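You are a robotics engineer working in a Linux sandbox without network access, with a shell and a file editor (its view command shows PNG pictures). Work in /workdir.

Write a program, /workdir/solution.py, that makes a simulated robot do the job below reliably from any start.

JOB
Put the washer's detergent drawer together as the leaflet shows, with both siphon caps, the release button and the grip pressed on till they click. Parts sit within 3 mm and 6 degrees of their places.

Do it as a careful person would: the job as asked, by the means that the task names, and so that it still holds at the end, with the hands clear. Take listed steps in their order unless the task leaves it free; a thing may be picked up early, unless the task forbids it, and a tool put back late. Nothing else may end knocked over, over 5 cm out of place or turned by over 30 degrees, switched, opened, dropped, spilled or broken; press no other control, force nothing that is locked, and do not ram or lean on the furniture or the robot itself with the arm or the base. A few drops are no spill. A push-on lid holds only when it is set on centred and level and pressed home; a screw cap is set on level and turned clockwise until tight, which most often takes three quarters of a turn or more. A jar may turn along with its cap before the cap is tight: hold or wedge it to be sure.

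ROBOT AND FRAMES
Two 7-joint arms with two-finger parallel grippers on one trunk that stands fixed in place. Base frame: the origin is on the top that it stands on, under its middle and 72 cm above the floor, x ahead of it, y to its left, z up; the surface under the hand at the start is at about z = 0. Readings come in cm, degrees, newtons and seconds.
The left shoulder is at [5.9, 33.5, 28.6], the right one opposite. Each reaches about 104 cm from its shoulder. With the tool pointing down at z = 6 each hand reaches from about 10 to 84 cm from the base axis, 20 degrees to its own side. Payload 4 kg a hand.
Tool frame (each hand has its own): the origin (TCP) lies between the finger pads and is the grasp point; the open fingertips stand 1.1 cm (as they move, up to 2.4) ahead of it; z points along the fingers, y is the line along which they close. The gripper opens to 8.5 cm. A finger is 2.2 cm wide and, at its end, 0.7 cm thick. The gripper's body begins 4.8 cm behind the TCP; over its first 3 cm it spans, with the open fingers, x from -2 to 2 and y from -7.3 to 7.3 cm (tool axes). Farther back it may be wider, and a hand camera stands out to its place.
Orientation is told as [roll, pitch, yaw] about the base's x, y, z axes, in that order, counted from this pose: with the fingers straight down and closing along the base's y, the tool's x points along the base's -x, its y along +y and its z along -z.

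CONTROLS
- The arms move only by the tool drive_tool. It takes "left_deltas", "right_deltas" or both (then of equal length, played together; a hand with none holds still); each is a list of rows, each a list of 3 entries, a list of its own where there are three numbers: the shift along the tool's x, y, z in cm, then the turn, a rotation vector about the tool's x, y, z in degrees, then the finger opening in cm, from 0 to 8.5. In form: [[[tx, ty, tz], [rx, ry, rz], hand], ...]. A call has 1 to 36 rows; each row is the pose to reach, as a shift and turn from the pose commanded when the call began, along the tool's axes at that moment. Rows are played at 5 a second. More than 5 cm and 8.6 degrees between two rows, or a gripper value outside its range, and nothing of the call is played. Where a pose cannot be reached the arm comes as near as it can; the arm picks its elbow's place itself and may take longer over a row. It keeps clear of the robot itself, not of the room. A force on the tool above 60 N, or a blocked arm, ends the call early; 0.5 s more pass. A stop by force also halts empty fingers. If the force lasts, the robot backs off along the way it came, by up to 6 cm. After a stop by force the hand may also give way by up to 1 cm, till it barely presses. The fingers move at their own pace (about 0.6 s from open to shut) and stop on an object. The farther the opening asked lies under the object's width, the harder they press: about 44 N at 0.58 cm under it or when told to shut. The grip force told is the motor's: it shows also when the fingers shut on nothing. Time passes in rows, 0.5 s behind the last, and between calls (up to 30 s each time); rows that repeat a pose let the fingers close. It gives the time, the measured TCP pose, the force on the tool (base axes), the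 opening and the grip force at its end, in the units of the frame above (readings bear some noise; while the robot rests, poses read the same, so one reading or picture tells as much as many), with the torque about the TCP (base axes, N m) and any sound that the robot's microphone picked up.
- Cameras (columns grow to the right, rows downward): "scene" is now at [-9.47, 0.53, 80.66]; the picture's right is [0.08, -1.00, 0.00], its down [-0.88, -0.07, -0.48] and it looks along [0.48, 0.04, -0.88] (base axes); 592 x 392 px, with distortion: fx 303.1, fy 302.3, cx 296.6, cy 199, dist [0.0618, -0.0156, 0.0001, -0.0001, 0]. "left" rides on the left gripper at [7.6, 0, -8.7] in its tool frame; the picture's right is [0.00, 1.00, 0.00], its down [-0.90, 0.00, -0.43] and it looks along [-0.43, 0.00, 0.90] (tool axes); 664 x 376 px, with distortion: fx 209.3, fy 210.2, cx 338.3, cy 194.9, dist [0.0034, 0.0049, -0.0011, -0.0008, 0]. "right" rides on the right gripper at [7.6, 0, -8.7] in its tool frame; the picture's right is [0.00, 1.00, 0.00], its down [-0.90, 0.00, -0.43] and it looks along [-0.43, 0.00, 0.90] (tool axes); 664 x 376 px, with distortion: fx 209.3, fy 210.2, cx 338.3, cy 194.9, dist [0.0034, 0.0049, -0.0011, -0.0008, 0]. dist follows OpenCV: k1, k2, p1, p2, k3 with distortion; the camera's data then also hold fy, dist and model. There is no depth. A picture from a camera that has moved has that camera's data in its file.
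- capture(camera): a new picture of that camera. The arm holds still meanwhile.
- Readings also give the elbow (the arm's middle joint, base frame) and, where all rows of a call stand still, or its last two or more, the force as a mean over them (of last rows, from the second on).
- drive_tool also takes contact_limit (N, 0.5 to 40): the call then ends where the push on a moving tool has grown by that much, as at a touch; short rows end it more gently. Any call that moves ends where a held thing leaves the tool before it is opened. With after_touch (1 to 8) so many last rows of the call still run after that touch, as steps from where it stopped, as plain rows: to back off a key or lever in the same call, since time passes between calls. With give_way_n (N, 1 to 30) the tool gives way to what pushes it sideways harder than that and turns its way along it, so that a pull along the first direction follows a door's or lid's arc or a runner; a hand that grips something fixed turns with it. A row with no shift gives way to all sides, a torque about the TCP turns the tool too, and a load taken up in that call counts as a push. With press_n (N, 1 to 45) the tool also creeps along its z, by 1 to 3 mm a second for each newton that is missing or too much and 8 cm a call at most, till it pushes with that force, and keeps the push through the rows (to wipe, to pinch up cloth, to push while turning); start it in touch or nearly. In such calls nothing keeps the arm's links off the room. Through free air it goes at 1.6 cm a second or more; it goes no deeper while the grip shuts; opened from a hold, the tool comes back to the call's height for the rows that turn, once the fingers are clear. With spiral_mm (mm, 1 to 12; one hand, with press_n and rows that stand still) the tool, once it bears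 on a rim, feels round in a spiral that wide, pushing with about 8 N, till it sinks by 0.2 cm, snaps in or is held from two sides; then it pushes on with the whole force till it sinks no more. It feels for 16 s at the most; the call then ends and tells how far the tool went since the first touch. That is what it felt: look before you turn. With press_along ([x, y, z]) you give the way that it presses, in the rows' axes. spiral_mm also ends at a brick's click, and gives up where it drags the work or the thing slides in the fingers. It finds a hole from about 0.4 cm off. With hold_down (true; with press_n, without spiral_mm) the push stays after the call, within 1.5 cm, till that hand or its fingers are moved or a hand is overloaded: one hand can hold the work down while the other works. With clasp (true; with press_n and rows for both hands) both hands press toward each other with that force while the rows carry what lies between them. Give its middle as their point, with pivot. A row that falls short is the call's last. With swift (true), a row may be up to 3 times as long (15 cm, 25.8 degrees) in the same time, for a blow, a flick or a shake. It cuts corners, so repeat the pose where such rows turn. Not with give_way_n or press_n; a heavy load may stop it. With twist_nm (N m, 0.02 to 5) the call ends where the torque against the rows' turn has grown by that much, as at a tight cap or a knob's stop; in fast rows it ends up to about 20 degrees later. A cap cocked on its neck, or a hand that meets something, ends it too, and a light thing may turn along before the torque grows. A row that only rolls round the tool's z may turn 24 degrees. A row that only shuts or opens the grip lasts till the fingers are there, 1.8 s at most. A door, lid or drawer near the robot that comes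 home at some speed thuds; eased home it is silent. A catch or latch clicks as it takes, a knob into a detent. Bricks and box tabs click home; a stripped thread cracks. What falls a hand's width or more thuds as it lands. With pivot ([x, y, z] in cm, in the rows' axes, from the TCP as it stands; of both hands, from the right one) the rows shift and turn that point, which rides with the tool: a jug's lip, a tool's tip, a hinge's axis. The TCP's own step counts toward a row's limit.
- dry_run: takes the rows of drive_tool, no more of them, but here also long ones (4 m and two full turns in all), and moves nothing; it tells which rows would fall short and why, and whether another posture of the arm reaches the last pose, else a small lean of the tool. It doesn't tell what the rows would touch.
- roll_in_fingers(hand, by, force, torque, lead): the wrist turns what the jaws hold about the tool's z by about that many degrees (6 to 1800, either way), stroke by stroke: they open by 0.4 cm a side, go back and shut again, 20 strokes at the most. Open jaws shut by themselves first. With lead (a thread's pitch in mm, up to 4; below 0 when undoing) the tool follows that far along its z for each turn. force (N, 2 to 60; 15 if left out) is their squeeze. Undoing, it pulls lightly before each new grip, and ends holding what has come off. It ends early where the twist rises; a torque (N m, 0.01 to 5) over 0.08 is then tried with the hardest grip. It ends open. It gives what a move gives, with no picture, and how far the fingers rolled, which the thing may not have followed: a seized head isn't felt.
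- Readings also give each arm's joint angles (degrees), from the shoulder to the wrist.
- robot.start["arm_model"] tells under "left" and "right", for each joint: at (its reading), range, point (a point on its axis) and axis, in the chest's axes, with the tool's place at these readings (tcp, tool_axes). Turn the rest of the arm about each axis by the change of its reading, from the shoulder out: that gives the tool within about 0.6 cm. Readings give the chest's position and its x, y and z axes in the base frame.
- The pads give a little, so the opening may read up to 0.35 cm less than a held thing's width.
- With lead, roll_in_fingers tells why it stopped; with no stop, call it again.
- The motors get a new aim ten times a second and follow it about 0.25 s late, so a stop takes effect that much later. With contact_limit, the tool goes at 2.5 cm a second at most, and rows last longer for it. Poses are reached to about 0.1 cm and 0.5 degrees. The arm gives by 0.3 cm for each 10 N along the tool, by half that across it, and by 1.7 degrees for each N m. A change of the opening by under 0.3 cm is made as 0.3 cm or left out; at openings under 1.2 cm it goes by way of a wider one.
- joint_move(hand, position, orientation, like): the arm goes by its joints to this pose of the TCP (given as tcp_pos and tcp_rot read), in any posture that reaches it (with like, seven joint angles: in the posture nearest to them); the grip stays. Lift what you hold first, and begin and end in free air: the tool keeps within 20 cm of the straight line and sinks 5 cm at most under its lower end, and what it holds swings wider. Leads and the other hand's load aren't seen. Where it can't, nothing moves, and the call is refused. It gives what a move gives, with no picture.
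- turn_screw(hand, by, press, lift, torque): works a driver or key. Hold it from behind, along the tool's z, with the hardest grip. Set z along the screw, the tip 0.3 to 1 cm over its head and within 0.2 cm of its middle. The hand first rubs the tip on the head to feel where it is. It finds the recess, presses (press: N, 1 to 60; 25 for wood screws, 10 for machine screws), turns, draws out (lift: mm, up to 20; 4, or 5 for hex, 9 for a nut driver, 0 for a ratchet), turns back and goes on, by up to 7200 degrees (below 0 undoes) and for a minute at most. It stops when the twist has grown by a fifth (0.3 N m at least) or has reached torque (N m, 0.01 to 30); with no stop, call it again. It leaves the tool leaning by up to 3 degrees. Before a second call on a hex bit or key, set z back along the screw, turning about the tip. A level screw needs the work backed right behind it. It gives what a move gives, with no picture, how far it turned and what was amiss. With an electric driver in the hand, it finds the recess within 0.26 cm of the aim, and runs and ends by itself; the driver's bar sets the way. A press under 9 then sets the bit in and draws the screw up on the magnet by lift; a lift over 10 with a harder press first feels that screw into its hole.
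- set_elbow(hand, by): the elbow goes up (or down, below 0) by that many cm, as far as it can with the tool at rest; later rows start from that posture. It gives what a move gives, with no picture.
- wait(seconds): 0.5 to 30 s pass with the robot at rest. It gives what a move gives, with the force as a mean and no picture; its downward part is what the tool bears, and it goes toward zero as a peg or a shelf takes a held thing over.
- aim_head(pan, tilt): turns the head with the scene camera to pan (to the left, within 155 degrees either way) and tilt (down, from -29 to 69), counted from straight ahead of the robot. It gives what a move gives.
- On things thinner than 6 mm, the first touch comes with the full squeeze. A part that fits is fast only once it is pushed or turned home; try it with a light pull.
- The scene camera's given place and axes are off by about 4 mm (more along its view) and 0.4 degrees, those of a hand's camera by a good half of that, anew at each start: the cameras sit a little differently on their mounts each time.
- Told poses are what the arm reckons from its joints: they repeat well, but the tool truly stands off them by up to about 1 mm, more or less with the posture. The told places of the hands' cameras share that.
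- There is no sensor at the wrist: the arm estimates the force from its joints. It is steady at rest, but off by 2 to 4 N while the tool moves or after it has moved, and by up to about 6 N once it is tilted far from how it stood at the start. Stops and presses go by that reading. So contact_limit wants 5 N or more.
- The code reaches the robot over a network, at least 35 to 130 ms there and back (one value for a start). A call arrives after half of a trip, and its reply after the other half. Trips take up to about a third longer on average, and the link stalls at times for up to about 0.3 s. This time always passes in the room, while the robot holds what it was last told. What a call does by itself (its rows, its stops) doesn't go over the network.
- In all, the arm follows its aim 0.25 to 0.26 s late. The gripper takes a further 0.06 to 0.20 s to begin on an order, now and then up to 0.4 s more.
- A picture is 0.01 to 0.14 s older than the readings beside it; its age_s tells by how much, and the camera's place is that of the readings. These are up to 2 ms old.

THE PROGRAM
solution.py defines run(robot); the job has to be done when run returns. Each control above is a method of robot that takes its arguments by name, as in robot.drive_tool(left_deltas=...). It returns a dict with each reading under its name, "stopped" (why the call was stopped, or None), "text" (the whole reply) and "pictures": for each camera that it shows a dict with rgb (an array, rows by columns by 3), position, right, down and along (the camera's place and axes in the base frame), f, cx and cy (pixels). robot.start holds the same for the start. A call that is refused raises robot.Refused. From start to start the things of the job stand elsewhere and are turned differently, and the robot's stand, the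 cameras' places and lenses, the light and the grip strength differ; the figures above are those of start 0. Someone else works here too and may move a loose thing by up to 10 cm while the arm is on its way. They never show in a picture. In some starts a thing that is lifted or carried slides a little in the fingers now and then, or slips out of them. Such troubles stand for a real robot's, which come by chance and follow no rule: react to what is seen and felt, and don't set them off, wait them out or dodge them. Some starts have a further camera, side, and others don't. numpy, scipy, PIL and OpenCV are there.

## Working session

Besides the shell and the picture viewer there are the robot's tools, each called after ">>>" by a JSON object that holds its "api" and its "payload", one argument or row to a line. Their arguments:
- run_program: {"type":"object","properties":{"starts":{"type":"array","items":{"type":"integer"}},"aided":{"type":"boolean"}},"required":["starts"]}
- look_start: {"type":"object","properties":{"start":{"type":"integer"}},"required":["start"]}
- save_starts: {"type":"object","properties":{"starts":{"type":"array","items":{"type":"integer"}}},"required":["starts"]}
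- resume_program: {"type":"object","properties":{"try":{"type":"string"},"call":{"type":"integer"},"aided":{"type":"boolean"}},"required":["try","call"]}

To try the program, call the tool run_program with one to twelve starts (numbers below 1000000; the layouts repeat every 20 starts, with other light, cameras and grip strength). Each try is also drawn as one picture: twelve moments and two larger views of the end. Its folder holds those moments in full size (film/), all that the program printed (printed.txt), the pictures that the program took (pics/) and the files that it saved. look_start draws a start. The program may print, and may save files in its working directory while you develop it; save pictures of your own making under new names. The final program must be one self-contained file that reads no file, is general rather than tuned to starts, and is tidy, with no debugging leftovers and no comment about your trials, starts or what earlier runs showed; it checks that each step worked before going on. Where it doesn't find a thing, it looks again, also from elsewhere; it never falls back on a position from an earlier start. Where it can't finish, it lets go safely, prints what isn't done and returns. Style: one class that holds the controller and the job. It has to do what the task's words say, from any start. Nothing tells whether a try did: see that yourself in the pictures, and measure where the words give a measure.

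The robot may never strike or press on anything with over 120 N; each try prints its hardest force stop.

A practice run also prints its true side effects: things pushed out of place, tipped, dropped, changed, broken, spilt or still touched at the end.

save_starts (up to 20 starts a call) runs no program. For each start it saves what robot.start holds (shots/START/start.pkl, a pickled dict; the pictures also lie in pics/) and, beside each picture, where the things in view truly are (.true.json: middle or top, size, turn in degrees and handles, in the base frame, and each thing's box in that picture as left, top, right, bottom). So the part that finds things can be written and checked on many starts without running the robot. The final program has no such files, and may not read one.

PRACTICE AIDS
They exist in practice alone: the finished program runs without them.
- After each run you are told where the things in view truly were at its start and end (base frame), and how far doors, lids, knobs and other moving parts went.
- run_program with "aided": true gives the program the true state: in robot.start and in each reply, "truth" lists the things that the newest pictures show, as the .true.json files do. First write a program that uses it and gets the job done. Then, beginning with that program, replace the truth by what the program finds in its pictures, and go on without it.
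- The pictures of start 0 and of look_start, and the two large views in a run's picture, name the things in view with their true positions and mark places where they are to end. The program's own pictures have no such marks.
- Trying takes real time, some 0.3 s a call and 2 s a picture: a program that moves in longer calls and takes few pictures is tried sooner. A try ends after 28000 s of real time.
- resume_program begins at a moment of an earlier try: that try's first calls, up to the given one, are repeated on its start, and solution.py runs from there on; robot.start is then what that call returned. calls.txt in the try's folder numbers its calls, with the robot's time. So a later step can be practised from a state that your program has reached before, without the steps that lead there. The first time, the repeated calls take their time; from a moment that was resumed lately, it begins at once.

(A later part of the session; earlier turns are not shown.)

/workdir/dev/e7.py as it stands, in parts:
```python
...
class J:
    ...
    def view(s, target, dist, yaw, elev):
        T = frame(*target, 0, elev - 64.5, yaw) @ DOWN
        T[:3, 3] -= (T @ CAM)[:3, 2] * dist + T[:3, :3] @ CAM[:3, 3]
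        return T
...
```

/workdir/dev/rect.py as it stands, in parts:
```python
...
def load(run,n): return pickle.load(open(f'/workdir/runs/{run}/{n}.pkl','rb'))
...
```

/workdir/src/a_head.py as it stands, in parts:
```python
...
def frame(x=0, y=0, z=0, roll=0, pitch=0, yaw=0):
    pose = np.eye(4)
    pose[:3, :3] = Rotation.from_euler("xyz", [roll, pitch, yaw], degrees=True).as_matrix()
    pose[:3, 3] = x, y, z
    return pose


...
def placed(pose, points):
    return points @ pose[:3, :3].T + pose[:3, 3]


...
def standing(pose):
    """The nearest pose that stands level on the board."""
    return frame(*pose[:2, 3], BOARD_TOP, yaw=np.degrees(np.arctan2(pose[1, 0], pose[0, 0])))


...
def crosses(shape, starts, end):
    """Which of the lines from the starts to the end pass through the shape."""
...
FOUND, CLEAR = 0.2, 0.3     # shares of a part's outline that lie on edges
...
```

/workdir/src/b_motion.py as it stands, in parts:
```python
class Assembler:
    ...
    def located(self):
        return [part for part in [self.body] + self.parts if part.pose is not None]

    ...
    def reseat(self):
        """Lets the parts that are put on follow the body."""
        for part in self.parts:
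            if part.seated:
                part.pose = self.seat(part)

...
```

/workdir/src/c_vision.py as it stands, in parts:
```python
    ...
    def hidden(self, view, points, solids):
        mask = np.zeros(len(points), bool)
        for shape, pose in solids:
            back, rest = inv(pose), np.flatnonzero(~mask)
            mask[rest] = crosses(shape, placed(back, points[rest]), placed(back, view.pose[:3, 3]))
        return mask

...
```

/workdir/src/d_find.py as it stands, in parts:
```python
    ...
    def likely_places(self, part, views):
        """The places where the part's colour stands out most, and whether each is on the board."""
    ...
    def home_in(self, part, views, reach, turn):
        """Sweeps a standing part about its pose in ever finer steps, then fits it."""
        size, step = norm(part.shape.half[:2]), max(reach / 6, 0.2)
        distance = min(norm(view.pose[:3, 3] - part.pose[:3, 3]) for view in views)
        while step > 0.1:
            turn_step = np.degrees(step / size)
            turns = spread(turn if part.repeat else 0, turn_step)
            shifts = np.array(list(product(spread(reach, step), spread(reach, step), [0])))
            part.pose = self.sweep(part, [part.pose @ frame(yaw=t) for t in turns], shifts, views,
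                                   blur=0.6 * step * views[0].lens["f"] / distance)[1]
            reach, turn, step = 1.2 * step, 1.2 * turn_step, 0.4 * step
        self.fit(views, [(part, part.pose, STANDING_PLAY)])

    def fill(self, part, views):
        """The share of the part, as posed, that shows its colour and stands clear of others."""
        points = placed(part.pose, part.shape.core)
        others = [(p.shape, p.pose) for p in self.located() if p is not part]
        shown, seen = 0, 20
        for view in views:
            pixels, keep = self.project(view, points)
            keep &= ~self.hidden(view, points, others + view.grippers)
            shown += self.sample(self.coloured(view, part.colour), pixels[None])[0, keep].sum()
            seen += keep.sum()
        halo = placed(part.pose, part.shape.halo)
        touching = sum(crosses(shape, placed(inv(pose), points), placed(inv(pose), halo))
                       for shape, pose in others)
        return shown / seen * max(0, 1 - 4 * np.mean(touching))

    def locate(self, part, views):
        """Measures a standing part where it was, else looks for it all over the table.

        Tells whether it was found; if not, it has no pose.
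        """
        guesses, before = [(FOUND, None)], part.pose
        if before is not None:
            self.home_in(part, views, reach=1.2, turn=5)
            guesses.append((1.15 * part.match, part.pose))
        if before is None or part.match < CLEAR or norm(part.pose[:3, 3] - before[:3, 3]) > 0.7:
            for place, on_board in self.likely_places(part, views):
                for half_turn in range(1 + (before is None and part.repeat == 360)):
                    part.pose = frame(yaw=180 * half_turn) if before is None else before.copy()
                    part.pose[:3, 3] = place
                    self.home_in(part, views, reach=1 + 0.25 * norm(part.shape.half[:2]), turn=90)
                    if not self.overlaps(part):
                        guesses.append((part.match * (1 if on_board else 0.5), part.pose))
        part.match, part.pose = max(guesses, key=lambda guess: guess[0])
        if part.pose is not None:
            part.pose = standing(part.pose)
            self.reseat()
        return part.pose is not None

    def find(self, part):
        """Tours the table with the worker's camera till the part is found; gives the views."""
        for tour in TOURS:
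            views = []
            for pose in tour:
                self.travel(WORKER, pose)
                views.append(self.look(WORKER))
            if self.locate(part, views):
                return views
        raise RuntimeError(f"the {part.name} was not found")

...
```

```bash
cd /workdir && sed -i 's/reach, turn, step = 1.2 \* step, 1.2 \* turn_step, 0.4 \* step/reach, turn, step = 2.4 * step, 1.6 * turn_step, 0.4 * step/' src/d_find.py && time (python3 dev/t8.py 27 28 29 30 31 32 & python3 dev/t8.py 33 34 35 36 37 38; wait); python3 dev/t8s.py; python3 - <<'E'
import pickle,glob,numpy as np
rows=sum([pickle.load(open(f,'rb')) for f in glob.glob('/workdir/tmp/t8_*.pkl')],[])
for n in dict.fromkeys(r[1] for r in rows):
    best={}
    for r in rows:
        if r[1]==n and r[2]=='near' and r[3] in('false','true'):
            best[r[0]]=max(best.get(r[0],(0,0)),(r[6]*r[7],r[4]))
    print(n,[(round(float(a),2),round(float(b),1)) for a,b in best.values()])
E
```

```text
softener  | survey dmax 0.21 match 0.61 fill 0.38 min 0.29 false 0.06 ratio 4.45 | near dmax 0.12 match 0.79 fill 0.54 min 0.43 false 0.04 ratio 9.00 moved 0.29
bleach i  | survey dmax 0.18 match 0.50 fill 0.84 min 0.46 false 0.30 ratio 2.13 | near dmax 0.14 match 0.65 fill 0.78 min 0.59 false 0.10 ratio 3.64 moved 0.45
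prewash   | survey dmax 0.16 match 0.63 fill 0.71 min 0.55 false 0.00 ratio 9.00 | near dmax 0.16 match 0.64 fill 0.91 min 0.60 false 0.00 ratio 9.00 moved 0.32
blue sip  | survey dmax 0.22 match 0.55 fill 0.61 min 0.37 false 0.08 ratio 5.55 | near dmax 0.19 match 0.36 fill 0.88 min 0.33 false 0.01 ratio 9.00 moved 0.11
yellow s  | survey dmax 0.22 match 0.58 fill 0.60 min 0.35 false 0.00 ratio 9.00 | near dmax 0.16 match 0.49 fill 0.86 min 0.43 false 0.00 ratio 9.00 moved 0.13
liquid g  | survey dmax 0.21 match 0.47 fill 0.53 min 0.25 false 0.10 ratio 3.76 | near dmax 0.15 match 0.37 fill 0.80 min 0.30 false 0.00 ratio 9.00 moved 0.31
outlet g  | survey dmax 0.57 match 0.39 fill 0.68 min 0.27 false 0.16 ratio 2.11 | near dmax 0.15 match 0.41 fill 0.72 min 0.32 false 0.08 ratio 0.02 moved 0.23
release   | survey dmax 0.18 match 0.63 fill 0.92 min 0.60 false 0.00 ratio 9.00 | near dmax 0.13 match 0.43 fill 0.93 min 0.41 false 0.00 ratio 9.00 moved 0.03
front     | survey dmax 0.22 match 0.47 fill 0.74 min 0.38 false 0.45 ratio 1.26 | near dmax 0.12 match 0.39 fill 0.66 min 0.29 false 0.00 ratio 9.00 moved 0.35
grip      | survey dmax 0.43 match 0.53 fill 0.85 min 0.46 false 0.23 ratio 2.21 | near dmax 0.61 match 0.63 fill 0.61 min 0.39 false 0.11 ratio 2.34 moved 0.28
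softener insert [(0.52, 0.1), (0.53, 0.1), (0.52, 0.1), (0.43, 0.1), (0.53, 0.0), (0.51, 0.0), (0.45, 0.0), (0.5, 0.0), (0.49, 0.0)]
bleach insert [(0.73, 0.1), (0.73, 0.0), (0.75, 0.0), (0.7, 0.0), (0.6, 0.1), (0.72, 0.0), (0.59, 0.0), (0.73, 0.0), (0.74, 0.1), (0.75, 0.0), (0.69, 0.0), (0.69, 0.1)]
prewash insert [(0.77, 0.1), (0.74, 0.1), (0.78, 0.1), (0.64, 0.1), (0.72, 0.1), (0.71, 0.0), (0.6, 0.2), (0.67, 0.1), (0.69, 0.1), (0.7, 0.1), (0.73, 0.1), (0.72, 0.1)]
blue siphon cap [(0.36, 0.2), (0.43, 0.1), (0.33, 0.1), (0.38, 0.2), (0.41, 0.1), (0.41, 0.1), (0.34, 0.1), (0.35, 0.0), (0.38, 0.2)]
yellow siphon cap [(0.52, 0.1), (0.52, 0.1), (0.51, 0.0), (0.44, 0.0), (0.48, 0.2), (0.52, 0.1), (0.45, 0.0), (0.52, 0.0), (0.51, 0.1), (0.48, 0.0), (0.51, 0.0), (0.51, 0.1)]
liquid gate [(0.45, 0.1), (0.4, 0.1), (0.42, 0.0), (0.31, 0.0), (0.58, 0.1), (0.49, 0.1), (0.3, 0.0), (0.38, 0.1), (0.45, 0.1), (0.41, 0.0), (0.33, 0.1), (0.44, 0.1)]
outlet grid [(0.33, 0.1), (0.39, 0.1), (0.32, 0.0), (0.33, 0.0), (0.36, 0.1), (0.41, 0.1), (0.38, 0.0), (0.35, 0.1), (0.34, 0.0), (0.45, 0.1), (0.07, 20.1), (0.15, 0.8)]
release button [(0.54, 0.1), (0.5, 0.0), (0.57, 0.0), (0.46, 0.1), (0.57, 0.1), (0.56, 0.1), (0.41, 0.1), (0.55, 0.1), (0.55, 0.0), (0.49, 0.1), (0.5, 0.0), (0.53, 0.0)]
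front [(0.36, 0.1), (0.39, 0.0), (0.34, 0.1), (0.38, 0.1), (0.46, 0.1), (0.29, 0.1), (0.49, 0.0), (0.45, 0.1), (0.43, 0.0), (0.45, 0.1), (0.39, 0.0)]
grip [(0.45, 0.6), (0.51, 0.6), (0.46, 0.4), (0.4, 0.5), (0.46, 0.5), (0.47, 0.5), (0.4, 0.5), (0.43, 0.5), (0.45, 0.6)]
real	2m1.968s
user	3m54.236s
sys	0m3.698s
```

```bash
cd /workdir && python3 - <<'E'
p='src/d_find.py'; s=open(p).read()
a=s.index('    def locate'); b=s.index('    def find')
s=s[:a]+'''    def locate(self, part, views):
        """Measures a standing part where it was, and looks for it all over the table.

        Tells whether it was found; if not, it has no pose.
        """
        guesses, before = [(FOUND, None)], part.pose
        if before is not None:
            self.home_in(part, views, reach=1.2, turn=5)
            if part is self.body and part.match > CLEAR and norm(part.pose - before) < 0.7:
                views = []
            guesses.append((1.15 * part.match * (self.fill(part, views) if views else 1), part.pose))
        for place, on_board in self.likely_places(part, views) if views else ():
            for half_turn in range(1 + (before is None and part.repeat == 360)):
                part.pose = frame(yaw=180 * half_turn) if before is None else before.copy()
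                part.pose[:3, 3] = place
                self.home_in(part, views, reach=1 + 0.25 * norm(part.shape.half[:2]), turn=90)
                guesses.append((part.match * self.fill(part, views) * (1 + on_board) / 2, part.pose))
        part.match, part.pose = max(guesses, key=lambda guess: guess[0])
        if part.pose is not None:
            part.pose = standing(part.pose)
            self.reseat()
        return part.pose is not None

'''+s[b:]
s=s.replace('''        others = [(p.shape, p.pose) for p in self.located() if p is not part]
        shown, seen = 0, 20''','''        others = [p for p in self.located() if p is not part]
        shown, seen = 0, 20''')
s=s.replace('''keep &= ~self.hidden(view, points, others + view.grippers)''','''keep &= ~self.hidden(view, points, [(p.shape, p.pose) for p in others] + view.grippers)''')
s=s.replace('''        touching = sum(crosses(shape, placed(inv(pose), points), placed(inv(pose), halo))
                       for shape, pose in others)''','''        touching = sum(crosses(p.shape, placed(inv(p.pose), points), placed(inv(p.pose), halo))
                       for p in others if part is not self.body)''')
open(p,'w').write(s)
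E
cat dev/calls.py; grep -n -i "left the\|leaves\|slip\|thud" runs/0*/calls.txt | cut -c1-200 | head; python3 - <<'E'
import pickle,glob,numpy as np
for f in sorted(glob.glob('/workdir/runs/01[12]*/log.pkl')):
    L=pickle.load(open(f,'rb'))
    for i,(n,kw,o) in enumerate(L):
        st=o.get('stopped')
        if st and 'contact' not in str(st) or o.get('heard') and 'snap' not in str(o.get('heard')):
            print(f.split('/')[-2],i,n,str(st)[:100],o.get('heard'),o.get('left_tcp_pos'),o.get('left_width'))
E
```

```text
import pickle,sys
L=pickle.load(open(f'/workdir/runs/{sys.argv[1]}/log.pkl','rb')); a,b=map(int,sys.argv[2:4])
for i,(n,kw,o) in enumerate(L):
    if a<=i<=b and n not in('capture','start'):
        k=list(kw)[0]; h='left' if k[0]=='l' or kw.get('hand')=='left' else 'right'; rows=kw[k] if n=='drive_tool' else [[0,0,'']]
        print(i,o['time_s'],n[:5],h[0],len(rows),rows[-1][2],o[h+'_tcp_pos'],o[h+'_tcp_rot'],o[h+'_width'],(o.get('stopped') or '')[-40:],o.get('heard') or '',*((o[h+'_joint angles'],o[h+'_elbow']) if 'j' in sys.argv else ()))
        if 't' in sys.argv: print('    ',o['text'][:400])
011_start39 45 drive_tool stopped in row 10 (left hand): the force on the tool changed by as much as was asked; the commanded  None [30.37, 19.89, 6.56] 1.19
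011_start39 73 drive_tool stopped in row 10 (left hand): the force on the tool changed by as much as was asked; the commanded  None [30.45, 11.91, 6.53] 1.19
011_start39 101 drive_tool stopped in row 10 (left hand): the force on the tool changed by as much as was asked; the commanded  None [23.66, 21.7, 7.4] 0.61
011_start39 129 drive_tool stopped in row 8 (left hand): the force on the tool changed by as much as was asked; the commanded p None [30.38, 19.99, 8.64] 2.75
011_start39 133 drive_tool stopped in row 6 (left hand): the force on the tool changed by as much as was asked; the commanded p None [30.45, 20.02, 10.51] 0.0
011_start39 161 drive_tool stopped in row 8 (left hand): the force on the tool changed by as much as was asked; the commanded p snap [30.5, 11.86, 8.56] 2.75
011_start39 189 drive_tool stopped in row 10 (left hand): the force on the tool changed by as much as was asked; the commanded  None [23.6, 12.99, 7.76] 0.41
011_start39 217 drive_tool stopped in row 10 (left hand): the force on the tool changed by as much as was asked; the commanded  None [23.68, 6.01, 7.77] 0.41
011_start39 245 drive_tool stopped in row 3 (left hand): the force on the tool changed by as much as was asked; the commanded p None [30.36, 5.49, 8.01] 2.81
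011_start39 249 drive_tool stopped in row 7 (left hand): the force on the tool changed by as much as was asked; the commanded p None [30.37, 5.5, 9.59] 0.0
011_start39 277 drive_tool stopped in row 10 (left hand): the force on the tool changed by as much as was asked; the commanded  None [27.07, 26.21, 9.42] 1.39
011_start39 305 drive_tool stopped in row 2 (left hand): the force on the tool changed by as much as was asked; the commanded p None [26.36, 26.26, 10.64] 2.41
011_start39 309 drive_tool stopped in row 6 (left hand): the force on the tool changed by as much as was asked; the commanded p None [27.5, 26.24, 12.06] 0.0
012_start40 47 drive_tool stopped in row 10 (left hand): the force on the tool changed by as much as was asked; the commanded  None [30.4, 19.94, 6.53] 1.21
012_start40 75 drive_tool stopped in row 10 (left hand): the force on the tool changed by as much as was asked; the commanded  None [30.39, 11.92, 6.54] 1.21
012_start41 45 drive_tool stopped in row 10 (left hand): the force on the tool changed by as much as was asked; the commanded  None [30.46, 19.86, 6.58] 1.19
012_start41 73 drive_tool stopped in row 10 (left hand): the force on the tool changed by as much as was asked; the commanded  None [30.51, 11.97, 6.59] 1.19
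012_start41 101 drive_tool stopped in row 10 (left hand): the force on the tool changed by as much as was asked; the commanded  None [23.66, 21.6, 7.35] 0.61
012_start41 129 drive_tool stopped in row 8 (left hand): the force on the tool changed by as much as was asked; the commanded p None [30.32, 19.87, 8.62] 2.75
012_start41 133 drive_tool stopped in row 7 (left hand): the force on the tool changed by as much as was asked; the commanded p None [30.38, 19.89, 10.53] 0.0
012_start41 161 drive_tool stopped in row 8 (left hand): the force on the tool changed by as much as was asked; the commanded p snap [30.61, 11.94, 8.55] 2.75
012_start41 189 drive_tool stopped in row 10 (left hand): the force on the tool changed by as much as was asked; the commanded  None [23.64, 12.97, 7.74] 0.41
012_start41 237 drive_tool stopped in row 26 (left hand): the force on the tool changed by as much as was asked; the commanded  None [34.02, 18.12, 7.37] 0.61
012_start42 45 drive_tool stopped in row 10 (left hand): the force on the tool changed by as much as was asked; the commanded  None [30.41, 19.86, 8.31] 1.21
012_start42 73 drive_tool stopped in row 10 (left hand): the force on the tool changed by as much as was asked; the commanded  None [30.48, 11.91, 6.57] 1.21
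012_start42 101 drive_tool stopped in row 10 (left hand): the force on the tool changed by as much as was asked; the commanded  None [23.63, 21.64, 7.56] 0.59
012_start42 128 drive_tool stopped in row 3 (left hand): the force on the tool changed by as much as was asked; the commanded p None [30.33, 19.88, 11.95] 2.75
012_start42 136 drive_tool stopped in row 8 (left hand): the force on the tool changed by as much as was asked; the commanded p None [30.36, 19.9, 8.61] 2.75
012_start42 140 drive_tool stopped in row 7 (left hand): the force on the tool changed by as much as was asked; the commanded p None [30.35, 19.85, 10.52] 0.0
012_start42 168 drive_tool stopped in row 8 (left hand): the force on the tool changed by as much as was asked; the commanded p None [30.62, 12.05, 8.61] 2.75
012_start42 172 drive_tool stopped in row 7 (left hand): the force on the tool changed by as much as was asked; the commanded p None [30.62, 11.96, 10.57] 0.0
012_start42 200 drive_tool stopped in row 10 (left hand): the force on the tool changed by as much as was asked; the commanded  None [23.5, 12.97, 7.82] 0.41
012_start42 228 drive_tool stopped in row 10 (left hand): the force on the tool changed by as much as was asked; the commanded  None [23.57, 6.01, 8.03] 0.41
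012_start42 256 drive_tool stopped in row 3 (left hand): the force on the tool changed by as much as was asked; the commanded p None [30.4, 5.48, 8.02] 2.81
012_start42 260 drive_tool stopped in row 7 (left hand): the force on the tool changed by as much as was asked; the commanded p None [30.41, 5.54, 9.63] 0.0
012_start42 288 drive_tool stopped in row 10 (left hand): the force on the tool changed by as much as was asked; the commanded  None [27.05, 26.25, 9.47] 1.39
012_start42 316 drive_tool stopped in row 2 (left hand): the force on the tool changed by as much as was asked; the commanded p None [26.43, 26.16, 10.75] 2.4
012_start42 320 drive_tool stopped in row 6 (left hand): the force on the tool changed by as much as was asked; the commanded p None [27.63, 26.28, 12.08] 0.0
012_start43 45 drive_tool stopped in row 10 (left hand): the force on the tool changed by as much as was asked; the commanded  None [30.48, 20.01, 6.77] 1.2
012_start43 73 drive_tool stopped in row 10 (left hand): the force on the tool changed by as much as was asked; the commanded  None [30.47, 11.94, 6.57] 1.2
012_start43 114 drive_tool stopped in row 10 (left hand): the force on the tool changed by as much as was asked; the commanded  None [23.67, 21.58, 7.36] 0.6
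012_start43 142 drive_tool stopped in row 8 (left hand): the force on the tool changed by as much as was asked; the commanded p snap [30.43, 19.94, 8.52] 2.76
012_start43 170 drive_tool stopped in row 8 (left hand): the force on the tool changed by as much as was asked; the commanded p None [30.64, 11.87, 8.65] 2.76
012_start43 174 drive_tool stopped in row 7 (left hand): the force on the tool changed by as much as was asked; the commanded p None [30.69, 11.96, 10.49] 0.0
012_start43 202 drive_tool stopped in row 10 (left hand): the force on the tool changed by as much as was asked; the commanded  None [23.64, 12.98, 7.82] 0.4
012_start43 218 drive_tool stopped in row 5 (left hand): the force on the tool changed by as much as was asked; the commanded p None [26.71, 34.12, 10.06] 1.89
012_start43 227 drive_tool stopped in row 5 (left hand): the force on the tool changed by as much as was asked; the commanded p None [26.88, 34.04, 10.04] 1.96
012_start43 238 drive_tool stopped in row 5 (left hand): the force on the tool changed by as much as was asked; the commanded p None [30.35, 34.19, 10.08] 1.92
012_start43 247 drive_tool stopped in row 5 (left hand): the force on the tool changed by as much as was asked; the commanded p None [30.01, 34.09, 10.08] 1.89
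012_start44 45 drive_tool stopped in row 10 (left hand): the force on the tool changed by as much as was asked; the commanded  None [30.52, 19.92, 6.59] 1.2
012_start44 73 drive_tool stopped in row 10 (left hand): the force on the tool changed by as much as was asked; the commanded  None [30.5, 11.9, 6.57] 1.2
012_start44 101 drive_tool stopped in row 10 (left hand): the force on the tool changed by as much as was asked; the commanded  None [23.62, 21.64, 7.19] 0.6
012_start44 129 drive_tool stopped in row 8 (left hand): the force on the tool changed by as much as was asked; the commanded p None [30.45, 19.93, 8.61] 2.76
012_start44 133 drive_tool stopped in row 6 (left hand): the force on the tool changed by as much as was asked; the commanded p None [30.52, 19.92, 10.57] 0.0
012_start44 161 drive_tool stopped in row 8 (left hand): the force on the tool changed by as much as was asked; the commanded p None [30.46, 11.79, 8.57] 2.76
012_start44 165 drive_tool stopped in row 6 (left hand): the force on the tool changed by as much as was asked; the commanded p None [30.58, 11.85, 10.58] 0.0
012_start44 193 drive_tool stopped in row 10 (left hand): the force on the tool changed by as much as was asked; the commanded  None [23.53, 12.94, 7.66] 0.4
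012_start44 221 drive_tool stopped in row 10 (left hand): the force on the tool changed by as much as was asked; the commanded  None [23.58, 5.97, 7.65] 0.4
012_start44 249 drive_tool stopped in row 3 (left hand): the force on the tool changed by as much as was asked; the commanded p None [30.39, 5.48, 7.97] 2.81
012_start44 253 drive_tool stopped in row 6 (left hand): the force on the tool changed by as much as was asked; the commanded p None [30.48, 5.5, 9.69] 0.0
012_start44 281 drive_tool stopped in row 10 (left hand): the force on the tool changed by as much as was asked; the commanded  None [27.02, 26.27, 9.47] 1.4
012_start44 309 drive_tool stopped in row 3 (left hand): the force on the tool changed by as much as was asked; the commanded p None [26.59, 26.31, 10.65] 2.4
012_start44 313 drive_tool stopped in row 5 (left hand): the force on the tool changed by as much as was asked; the commanded p None [27.63, 26.32, 12.11] 0.0
012_start45 45 drive_tool stopped in row 10 (left hand): the force on the tool changed by as much as was asked; the commanded  None [30.39, 19.94, 6.73] 1.2
012_start45 73 drive_tool stopped in row 10 (left hand): the force on the tool changed by as much as was asked; the commanded  None [30.4, 11.93, 7.15] 1.2
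012_start45 101 drive_tool stopped in row 10 (left hand): the force on the tool changed by as much as was asked; the commanded  None [23.61, 21.72, 7.33] 0.59
012_start45 129 drive_tool stopped in row 8 (left hand): the force on the tool changed by as much as was asked; the commanded p None [30.25, 20.02, 8.62] 2.77
012_start45 133 drive_tool stopped in row 6 (left hand): the force on the tool changed by as much as was asked; the commanded p None [30.28, 20.0, 10.53] 0.0
012_start45 161 drive_tool stopped in row 8 (left hand): the force on the tool changed by as much as was asked; the commanded p None [30.56, 12.05, 8.6] 2.77
012_start45 165 drive_tool stopped in row 7 (left hand): the force on the tool changed by as much as was asked; the commanded p None [30.57, 12.11, 10.53] 0.0
012_start45 193 drive_tool stopped in row 10 (left hand): the force on the tool changed by as much as was asked; the commanded  None [23.57, 12.99, 7.78] 0.39
012_start45 213 drive_tool stopped in row 4 (left hand): the force on the tool changed by as much as was asked; the commanded p None [30.84, 34.37, 10.1] 1.96
012_start45 222 drive_tool stopped in row 5 (left hand): the force on the tool changed by as much as was asked; the commanded p None [30.06, 34.23, 10.14] 1.96
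012_start45 231 drive_tool stopped in row 4 (left hand): the force on the tool changed by as much as was asked; the commanded p None [30.03, 34.07, 10.1] 1.96
012_start46 45 drive_tool stopped in row 10 (left hand): the force on the tool changed by as much as was asked; the commanded  None [30.44, 19.93, 6.47] 1.19
012_start46 73 drive_tool stopped in row 10 (left hand): the force on the tool changed by as much as was asked; the commanded  None [30.51, 11.87, 6.51] 1.19
012_start46 101 drive_tool stopped in row 10 (left hand): the force on the tool changed by as much as was asked; the commanded  None [23.7, 21.62, 7.45] 0.61
012_start46 129 drive_tool stopped in row 8 (left hand): the force on the tool changed by as much as was asked; the commanded p None [30.33, 19.94, 8.64] 2.75
012_start46 133 drive_tool stopped in row 6 (left hand): the force on the tool changed by as much as was asked; the commanded p None [30.45, 20.05, 10.54] 0.0
012_start46 161 drive_tool stopped in row 8 (left hand): the force on the tool changed by as much as was asked; the commanded p None [30.61, 11.88, 8.64] 2.75
012_start46 165 drive_tool stopped in row 7 (left hand): the force on the tool changed by as much as was asked; the commanded p None [30.67, 11.92, 10.51] 0.0
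012_start46 193 drive_tool stopped in row 10 (left hand): the force on the tool changed by as much as was asked; the commanded  None [23.55, 12.94, 7.73] 0.41
012_start46 207 drive_tool stopped in row 4 (left hand): the force on the tool changed by as much as was asked; the commanded p None [33.85, 12.79, 9.8] 1.9
012_start46 216 drive_tool stopped in row 4 (left hand): the force on the tool changed by as much as was asked; the commanded p None [33.64, 11.7, 9.83] 1.84
012_start47 45 drive_tool stopped in row 10 (left hand): the force on the tool changed by as much as was asked; the commanded  None [30.4, 19.91, 6.55] 1.19
012_start47 73 drive_tool stopped in row 10 (left hand): the force on the tool changed by as much as was asked; the commanded  None [30.36, 11.87, 6.53] 1.19
012_start47 90 drive_tool stopped in row 3 (left hand): the held thing left the tool; the commanded pose is now the measured o None [40.6, -16.39, 15.28] 0.0
012_start47 101 drive_tool stopped in row 5 (left hand): the force on the tool changed by as much as was asked; the commanded p None [40.5, -11.09, 8.61] 2.18
012_start47 110 drive_tool stopped in row 5 (left hand): the force on the tool changed by as much as was asked; the commanded p None [40.6, -11.08, 8.58] 2.11
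012_start47 119 drive_tool stopped in row 5 (left hand): the force on the tool changed by as much as was asked; the commanded p None [40.72, -11.07, 8.61] 2.07
012_start48 47 drive_tool stopped in row 10 (left hand): the force on the tool changed by as much as was asked; the commanded  None [30.46, 19.84, 6.54] 1.22
012_start48 75 drive_tool stopped in row 10 (left hand): the force on the tool changed by as much as was asked; the commanded  None [30.58, 11.9, 6.56] 1.22
012_start49 45 drive_tool stopped in row 10 (left hand): the force on the tool changed by as much as was asked; the commanded  None [30.46, 19.94, 6.74] 1.2
012_start49 73 drive_tool stopped in row 10 (left hand): the force on the tool changed by as much as was asked; the commanded  None [30.43, 11.87, 6.54] 1.2
012_start49 101 drive_tool stopped in row 10 (left hand): the force on the tool changed by as much as was asked; the commanded  None [23.63, 21.15, 9.5] 0.61
012_start49 129 drive_tool stopped in row 8 (left hand): the force on the tool changed by as much as was asked; the commanded p None [30.39, 20.03, 8.66] 2.75
012_start49 133 drive_tool stopped in row 6 (left hand): the force on the tool changed by as much as was asked; the commanded p None [30.42, 19.98, 10.5] 0.0
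012_start49 161 drive_tool stopped in row 8 (left hand): the force on the tool changed by as much as was asked; the commanded p None [30.46, 11.98, 8.61] 2.75
012_start49 165 drive_tool stopped in row 7 (left hand): the force on the tool changed by as much as was asked; the commanded p None [30.47, 12.06, 10.51] 0.0
012_start49 193 drive_tool stopped in row 10 (left hand): the force on the tool changed by as much as was asked; the commanded  None [23.4, 12.96, 7.78] 0.4
012_start49 209 drive_tool stopped in row 5 (left hand): the force on the tool changed by as much as was asked; the commanded p None [27.45, 34.03, 10.1] 1.92
012_start49 218 drive_tool stopped in row 5 (left hand): the force on the tool changed by as much as was asked; the commanded p None [27.72, 33.05, 10.08] 1.92
012_start49 229 drive_tool stopped in row 2 (left hand): the force on the tool changed by as much as was asked; the commanded p None [26.81, 31.97, 11.09] 1.89
012_start49 238 drive_tool stopped in row 2 (left hand): the force on the tool changed by as much as was asked; the commanded p None [27.16, 31.76, 11.07] 1.92
012_start50 45 drive_tool stopped in row 10 (left hand): the force on the tool changed by as much as was asked; the commanded  None [30.39, 19.9, 6.77] 1.2
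012_start50 73 drive_tool stopped in row 10 (left hand): the force on the tool changed by as much as was asked; the commanded  None [30.42, 11.97, 6.54] 1.2
012_start50 101 drive_tool stopped in row 10 (left hand): the force on the tool changed by as much as was asked; the commanded  None [23.66, 21.67, 7.44] 0.6
012_start50 129 drive_tool stopped in row 8 (left hand): the force on the tool changed by as much as was asked; the commanded p None [30.29, 19.91, 8.6] 2.76
012_start50 133 drive_tool stopped in row 6 (left hand): the force on the tool changed by as much as was asked; the commanded p None [30.39, 19.91, 10.5] 0.0
012_start50 161 drive_tool stopped in row 8 (left hand): the force on the tool changed by as much as was asked; the commanded p None [30.61, 11.96, 8.67] 2.76
012_start50 165 drive_tool stopped in row 6 (left hand): the force on the tool changed by as much as was asked; the commanded p None [30.52, 12.01, 10.49] 0.0
012_start50 194 drive_tool stopped in row 10 (left hand): the force on the tool changed by as much as was asked; the commanded  None [23.58, 13.01, 8.15] 0.4
012_start51 45 drive_tool stopped in row 10 (left hand): the force on the tool changed by as much as was asked; the commanded  None [30.5, 19.91, 6.54] 1.19
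012_start51 73 drive_tool stopped in row 10 (left hand): the force on the tool changed by as much as was asked; the commanded  None [30.47, 12.01, 6.63] 1.19
012_start51 101 drive_tool stopped in row 10 (left hand): the force on the tool changed by as much as was asked; the commanded  None [23.58, 21.69, 7.85] 0.59
012_start51 129 drive_tool stopped in row 8 (left hand): the force on the tool changed by as much as was asked; the commanded p None [30.31, 19.95, 8.58] 2.77
012_start51 133 drive_tool stopped in row 7 (left hand): the force on the tool changed by as much as was asked; the commanded p None [30.47, 19.81, 10.53] 0.0
012_start51 161 drive_tool stopped in row 8 (left hand): the force on the tool changed by as much as was asked; the commanded p None [30.47, 11.95, 8.67] 2.77
012_start51 165 drive_tool stopped in row 7 (left hand): the force on the tool changed by as much as was asked; the commanded p None [30.41, 12.05, 10.52] 0.0
012_start51 193 drive_tool stopped in row 10 (left hand): the force on the tool changed by as much as was asked; the commanded  None [23.52, 12.97, 7.72] 0.4
012_start51 221 drive_tool stopped in row 10 (left hand): the force on the tool changed by as much as was asked; the commanded  None [23.47, 6.03, 7.68] 0.4
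012_start51 249 drive_tool stopped in row 3 (left hand): the force on the tool changed by as much as was asked; the commanded p None [30.49, 5.5, 8.01] 2.81
012_start51 253 drive_tool stopped in row 7 (left hand): the force on the tool changed by as much as was asked; the commanded p None [30.46, 5.43, 9.59] 0.0
012_start51 281 drive_tool stopped in row 10 (left hand): the force on the tool changed by as much as was asked; the commanded  None [26.96, 26.28, 9.45] 1.39
012_start51 309 drive_tool stopped in row 2 (left hand): the force on the tool changed by as much as was asked; the commanded p snap [26.52, 26.28, 10.54] 2.41
```

```bash
cd /workdir && cat runs/010_start29/printed.txt | tail -25 | cut -c1-260; echo; cat runs/010_start30/printed.txt | tail -8 | cut -c1-260; echo; grep -n "prewash" runs/012_start47/notes.txt | head -12
```

```text
  ## 279.6 release buttonH [0.1 0.  2.2 0.  0. ] -> [-0.1  0.   0.6  0.   1. ] w 2.77 tcp [30.55, 5.43, 6.09]
  ## 283.0 softener insert [ 30.5  19.8   4.1 -90.    0. ] -> [ 30.7  19.5   6.  -91.   10. ] w 3.25 tcp [30.23, 5.49, 9.86]
  ## 283.0 bleach insert [ 30.5  11.8   4.1 -90.    0. ] -> [ 30.5  11.5   6.9 -91.   10. ] w 3.25 tcp [30.23, 5.49, 9.86]
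  ## 283.0 prewash insert [ 23.7  21.6   4.4 -90.    0. ] -> [ 23.8  21.2   5.2 -91.   10. ] w 3.25 tcp [30.23, 5.49, 9.86]
  ## 283.0 liquid gate [ 23.6  13.    4.6 -90.    0. ] -> [ 23.6  12.7   6.3 -91.   10. ] w 3.25 tcp [30.23, 5.49, 9.86]
  ## 283.0 outlet grid [ 23.6   5.9   4.6 -90.    0. ] -> [ 23.6   5.7   7.2 -91.   11. ] w 3.25 tcp [30.23, 5.49, 9.86]
  ## 283.0 blue siphon cap [ 30.5  19.8   5.7 -90.    0. ] -> [ 30.4  19.6   7.6 -90.   10. ] w 3.25 tcp [30.23, 5.49, 9.86]
  ## 283.0 yellow siphon cap [ 30.5  11.8   5.7 -90.    0. ] -> [ 30.3  11.7   8.5 -91.   10. ] w 3.25 tcp [30.23, 5.49, 9.86]
  ## 283.0 release button [ 30.4   5.5   5.5 -90.    0. ] -> [ 30.2   5.4   9.  -91.   10. ] w 3.25 tcp [30.23, 5.49, 9.86]
  ## 283.0 dispenser body [ 27.   14.    3.4 -90.    0. ] -> [ 27.2  13.5   5.5 -91.   10. ] w 3.25 tcp [30.23, 5.49, 9.86]
  ## 284.6 softener insert [ 30.7  19.5   6.  -91.   10. ] -> [ 31.2  17.3   4.1 -94.    0. ] w 8.48 tcp [30.21, 5.53, 9.96]
  ## 284.6 bleach insert [ 30.5  11.5   6.9 -91.   10. ] -> [ 30.7   9.4   4.1 -94.    0. ] w 8.48 tcp [30.21, 5.53, 9.96]
  ## 284.6 prewash insert [ 23.8  21.2   5.2 -91.   10. ] -> [ 24.5  19.5   4.4 -94.    0. ] w 8.48 tcp [30.21, 5.53, 9.96]
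  ## 284.6 liquid gate [ 23.6  12.7   6.3 -91.   10. ] -> [ 23.9  10.9   4.6 -94.    0. ] w 8.48 tcp [30.21, 5.53, 9.96]
  ## 284.6 outlet grid [ 23.6   5.7   7.2 -91.   11. ] -> [ 23.4   3.9   4.6 -94.    0. ] w 8.48 tcp [30.21, 5.53, 9.96]
  ## 284.6 blue siphon cap [ 30.4  19.6   7.6 -90.   10. ] -> [ 31.2  17.3   5.7 -93.    0. ] w 8.48 tcp [30.21, 5.53, 9.96]
  ## 284.6 yellow siphon cap [ 30.3  11.7   8.5 -91.   10. ] -> [ 30.7   9.4   5.7 -93.    0. ] w 8.48 tcp [30.21, 5.53, 9.96]
  ## 284.6 release button [ 30.2   5.4   9.  -91.   10. ] -> [ 30.3   2.9   5.6 -70.    0. ] w 8.48 tcp [30.21, 5.53, 9.96]
  ## 284.6 dispenser body [ 27.2  13.5   5.5 -91.   10. ] -> [ 27.4  11.7   3.4 -94.    0. ] w 8.48 tcp [30.21, 5.53, 9.96]
extremes [ 40.01  35.22 138.5  148.1  135.6 ]

  ## 327.6 dispenser gripH [ 5.1 -3.2  9.7  0.   0. ] -> [ 5.1 -3.4 10.2  0.   0. ] w 0.0 tcp [26.99, 26.22, 12.92]
  ## 332.3 dispenser gripH [ 5.1 -3.3 10.1  0.   0. ] -> [ 9.5 -6.7 17.4  0.   0. ] w 0.0 tcp [24.69, 22.9, 21.09]
  ## 333.7 dispenser gripH [ 9.5 -6.7 17.4  0.   0. ] -> [ 9.3 -6.7 16.3  0.   0. ] w 0.0 tcp [24.67, 22.95, 20.01]
  ## 334.7 dispenser gripH [ 9.3 -6.7 16.3  0.   0. ] -> [ 9.  -6.7 15.5  0.   0. ] w 0.0 tcp [24.74, 22.93, 19.14]
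  ## 337.1 dispenser gripH [ 9.  -6.7 15.5  0.   0. ] -> [ 7.6 -6.7 10.3  0.   0. ] w 0.0 tcp [24.72, 22.89, 13.8]
  ## 339.5 dispenser gripH [ 7.6 -6.7 10.3  0.   0. ] -> [ 6.6 -6.7  6.3  0.   0. ] w 0.0 tcp [24.68, 22.91, 9.67]
dispenser grip 351.3 miss [ 0.06  0.01 -0.51] tries 0  p20 p32 p45 [29.3, 29.6, 1.8] 0
extremes [ 39.01  34.61 138.5  151.9  140.4 ]

6: 40.5 #22 locate prewash insert 3 0.75 [ 40.6  -16.46   0.9    0.     0.     0.12]
37:131.4 #82 locate prewash insert 1 0.83 [ 40.6  -16.41   0.9    0.     0.    -0.02]
38:132.7 #84 locate prewash insert 1 0.79 [ 40.6  -16.41   0.9    0.     0.     0.04]
40:141.6 #90 put_on RAISED the prewash insert is not in the fingers
41:145.2 #94 locate prewash insert 1 0.33 [ 40.55 -11.03   0.9    0.     0.     3.32]
42:146.9 #96 locate prewash insert 1 0.26 [ 40.48 -11.17   0.9    0.     0.     3.59]
43:148.5 #98 locate prewash insert 1 0.33 [ 40.55 -11.08   0.9    0.     0.     2.79]
45:153.4 #101 put_on RAISED the fingers met something over the prewash insert
46:157.5 #105 locate prewash insert 1 0.3 [ 40.47 -11.16   0.9    0.     0.     3.37]
47:159.5 #107 locate prewash insert 1 0.34 [ 40.54 -11.07   0.9    0.     0.     2.6 ]
49:164.2 #110 put_on RAISED the fingers met something over the prewash insert
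50:169.7 #114 locate prewash insert 1 0.28 [ 40.48 -11.15   0.9    0.     0.     3.35]
```

```bash
cd /workdir && python3 dev/calls.py 012_start47 86 92; python3 dev/calls.py 012_start47 90 90 t | cut -c1-700; grep -n "dispenser grip" runs/010_start30/printed.txt | head -8 | cut -c1-200; python3 - <<'E'
import glob,re
for f in sorted(glob.glob('/workdir/runs/01[12]*/notes.txt')):
    seen={}
    for l in open(f):
        m=re.search(r' held (\D+) ([\d.]+) \[(.*?)\]',l)
        if m:
            v=[float(x) for x in m[3].split()]
            if abs(v[2])>.3 or abs(v[4])>3 or abs(v[0])>.3 and m[1]!='grip': seen[m[1][:6]]=(v[0],v[2],v[4],v[5])
    print(f.split('/')[-2],seen)
E
```

```text
86 135.4 drive l 1 2.1 [40.55, -16.43, 9.81] [0.0, -15.1, 89.8] 2.11  
87 137.2 drive l 6 2.1 [40.59, -16.42, 6.9] [0.0, -15.1, 89.8] 2.11  
88 139.0 drive l 4 0.0 [40.59, -16.42, 6.93] [0.0, -15.1, 89.8] 0.61  
89 140.1 drive l 2 0.0 [40.56, -16.4, 8.91] [0.0, -15.0, 89.8] 0.61  
90 141.6 drive l 3 0.0 [40.6, -16.39, 15.28] [0.0, -15.1, 89.8] 0.0 e commanded pose is now the measured one 
91 143.0 drive l 3 0.7 [40.61, -16.38, 15.27] [0.0, -15.1, 89.8] 0.82  
92 143.8 drive l 1 0.7 [40.63, -16.38, 19.08] [0.0, -15.0, 89.8] 0.82  
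90 141.6 drive l 3 0.0 [40.6, -16.39, 15.28] [0.0, -15.1, 89.8] 0.0 e commanded pose is now the measured one 
     time_s: 141.6
left_tcp_pos: [40.6, -16.39, 15.28]
left_tcp_rot: [0.0, -15.1, 89.8]
left_force: [-0.9, 1.3, -1.1]
left_moment: [0.16, -0.16, -0.23]
left_width: 0.0
left_grip_force: 37.1
left_joint angles: [48.2, 63.4, -39.5, 39.5, 39.5, 98.9, 18.2]
left_elbow: [31.52, 5.59, 47.8]
right_tcp_pos: [24.02, -32.01, 35.04]
right_tcp_rot: [-0.1, 0.3, 90.1]
right_force: [1.5, 0.4, 0.2]
right_moment: [0.05,
1:  ## 326.8 dispenser gripH [0.5 0.  1.9 0.  0. ] -> [ 5.1 -3.2  9.7  0.   0. ] w 0.0 tcp [26.87, 26.36, 12.48]
3:  ## 327.6 dispenser gripH [ 5.1 -3.2  9.7  0.   0. ] -> [ 5.1 -3.4 10.2  0.   0. ] w 0.0 tcp [26.99, 26.22, 12.92]
4:  ## 332.3 dispenser gripH [ 5.1 -3.3 10.1  0.   0. ] -> [ 9.5 -6.7 17.4  0.   0. ] w 0.0 tcp [24.69, 22.9, 21.09]
5:  ## 333.7 dispenser gripH [ 9.5 -6.7 17.4  0.   0. ] -> [ 9.3 -6.7 16.3  0.   0. ] w 0.0 tcp [24.67, 22.95, 20.01]
6:  ## 334.7 dispenser gripH [ 9.3 -6.7 16.3  0.   0. ] -> [ 9.  -6.7 15.5  0.   0. ] w 0.0 tcp [24.74, 22.93, 19.14]
7:  ## 337.1 dispenser gripH [ 9.  -6.7 15.5  0.   0. ] -> [ 7.6 -6.7 10.3  0.   0. ] w 0.0 tcp [24.72, 22.89, 13.8]
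8:  ## 339.5 dispenser gripH [ 7.6 -6.7 10.3  0.   0. ] -> [ 6.6 -6.7  6.3  0.   0. ] w 0.0 tcp [24.68, 22.91, 9.67]
9:dispenser grip 351.3 miss [ 0.06  0.01 -0.51] tries 0  p20 p32 p45 [29.3, 29.6, 1.8] 0
011_start39 {'grip': (0.63, -0.32, -0.15, 0.0)}
012_start40 {}
012_start41 {}
012_start42 {'soften': (0.01, 1.75, -0.33, 0.0)}
012_start43 {}
012_start44 {}
012_start45 {'bleach': (-0.0, 0.57, 0.02, 0.28)}
012_start46 {}
012_start47 {}
012_start48 {}
012_start49 {'prewas': (0.13, 2.09, 1.98, -0.0)}
012_start50 {'liquid': (0.07, 0.32, -0.37, -0.0)}
012_start51 {'prewas': (0.18, 0.38, -2.41, -0.0)}
```

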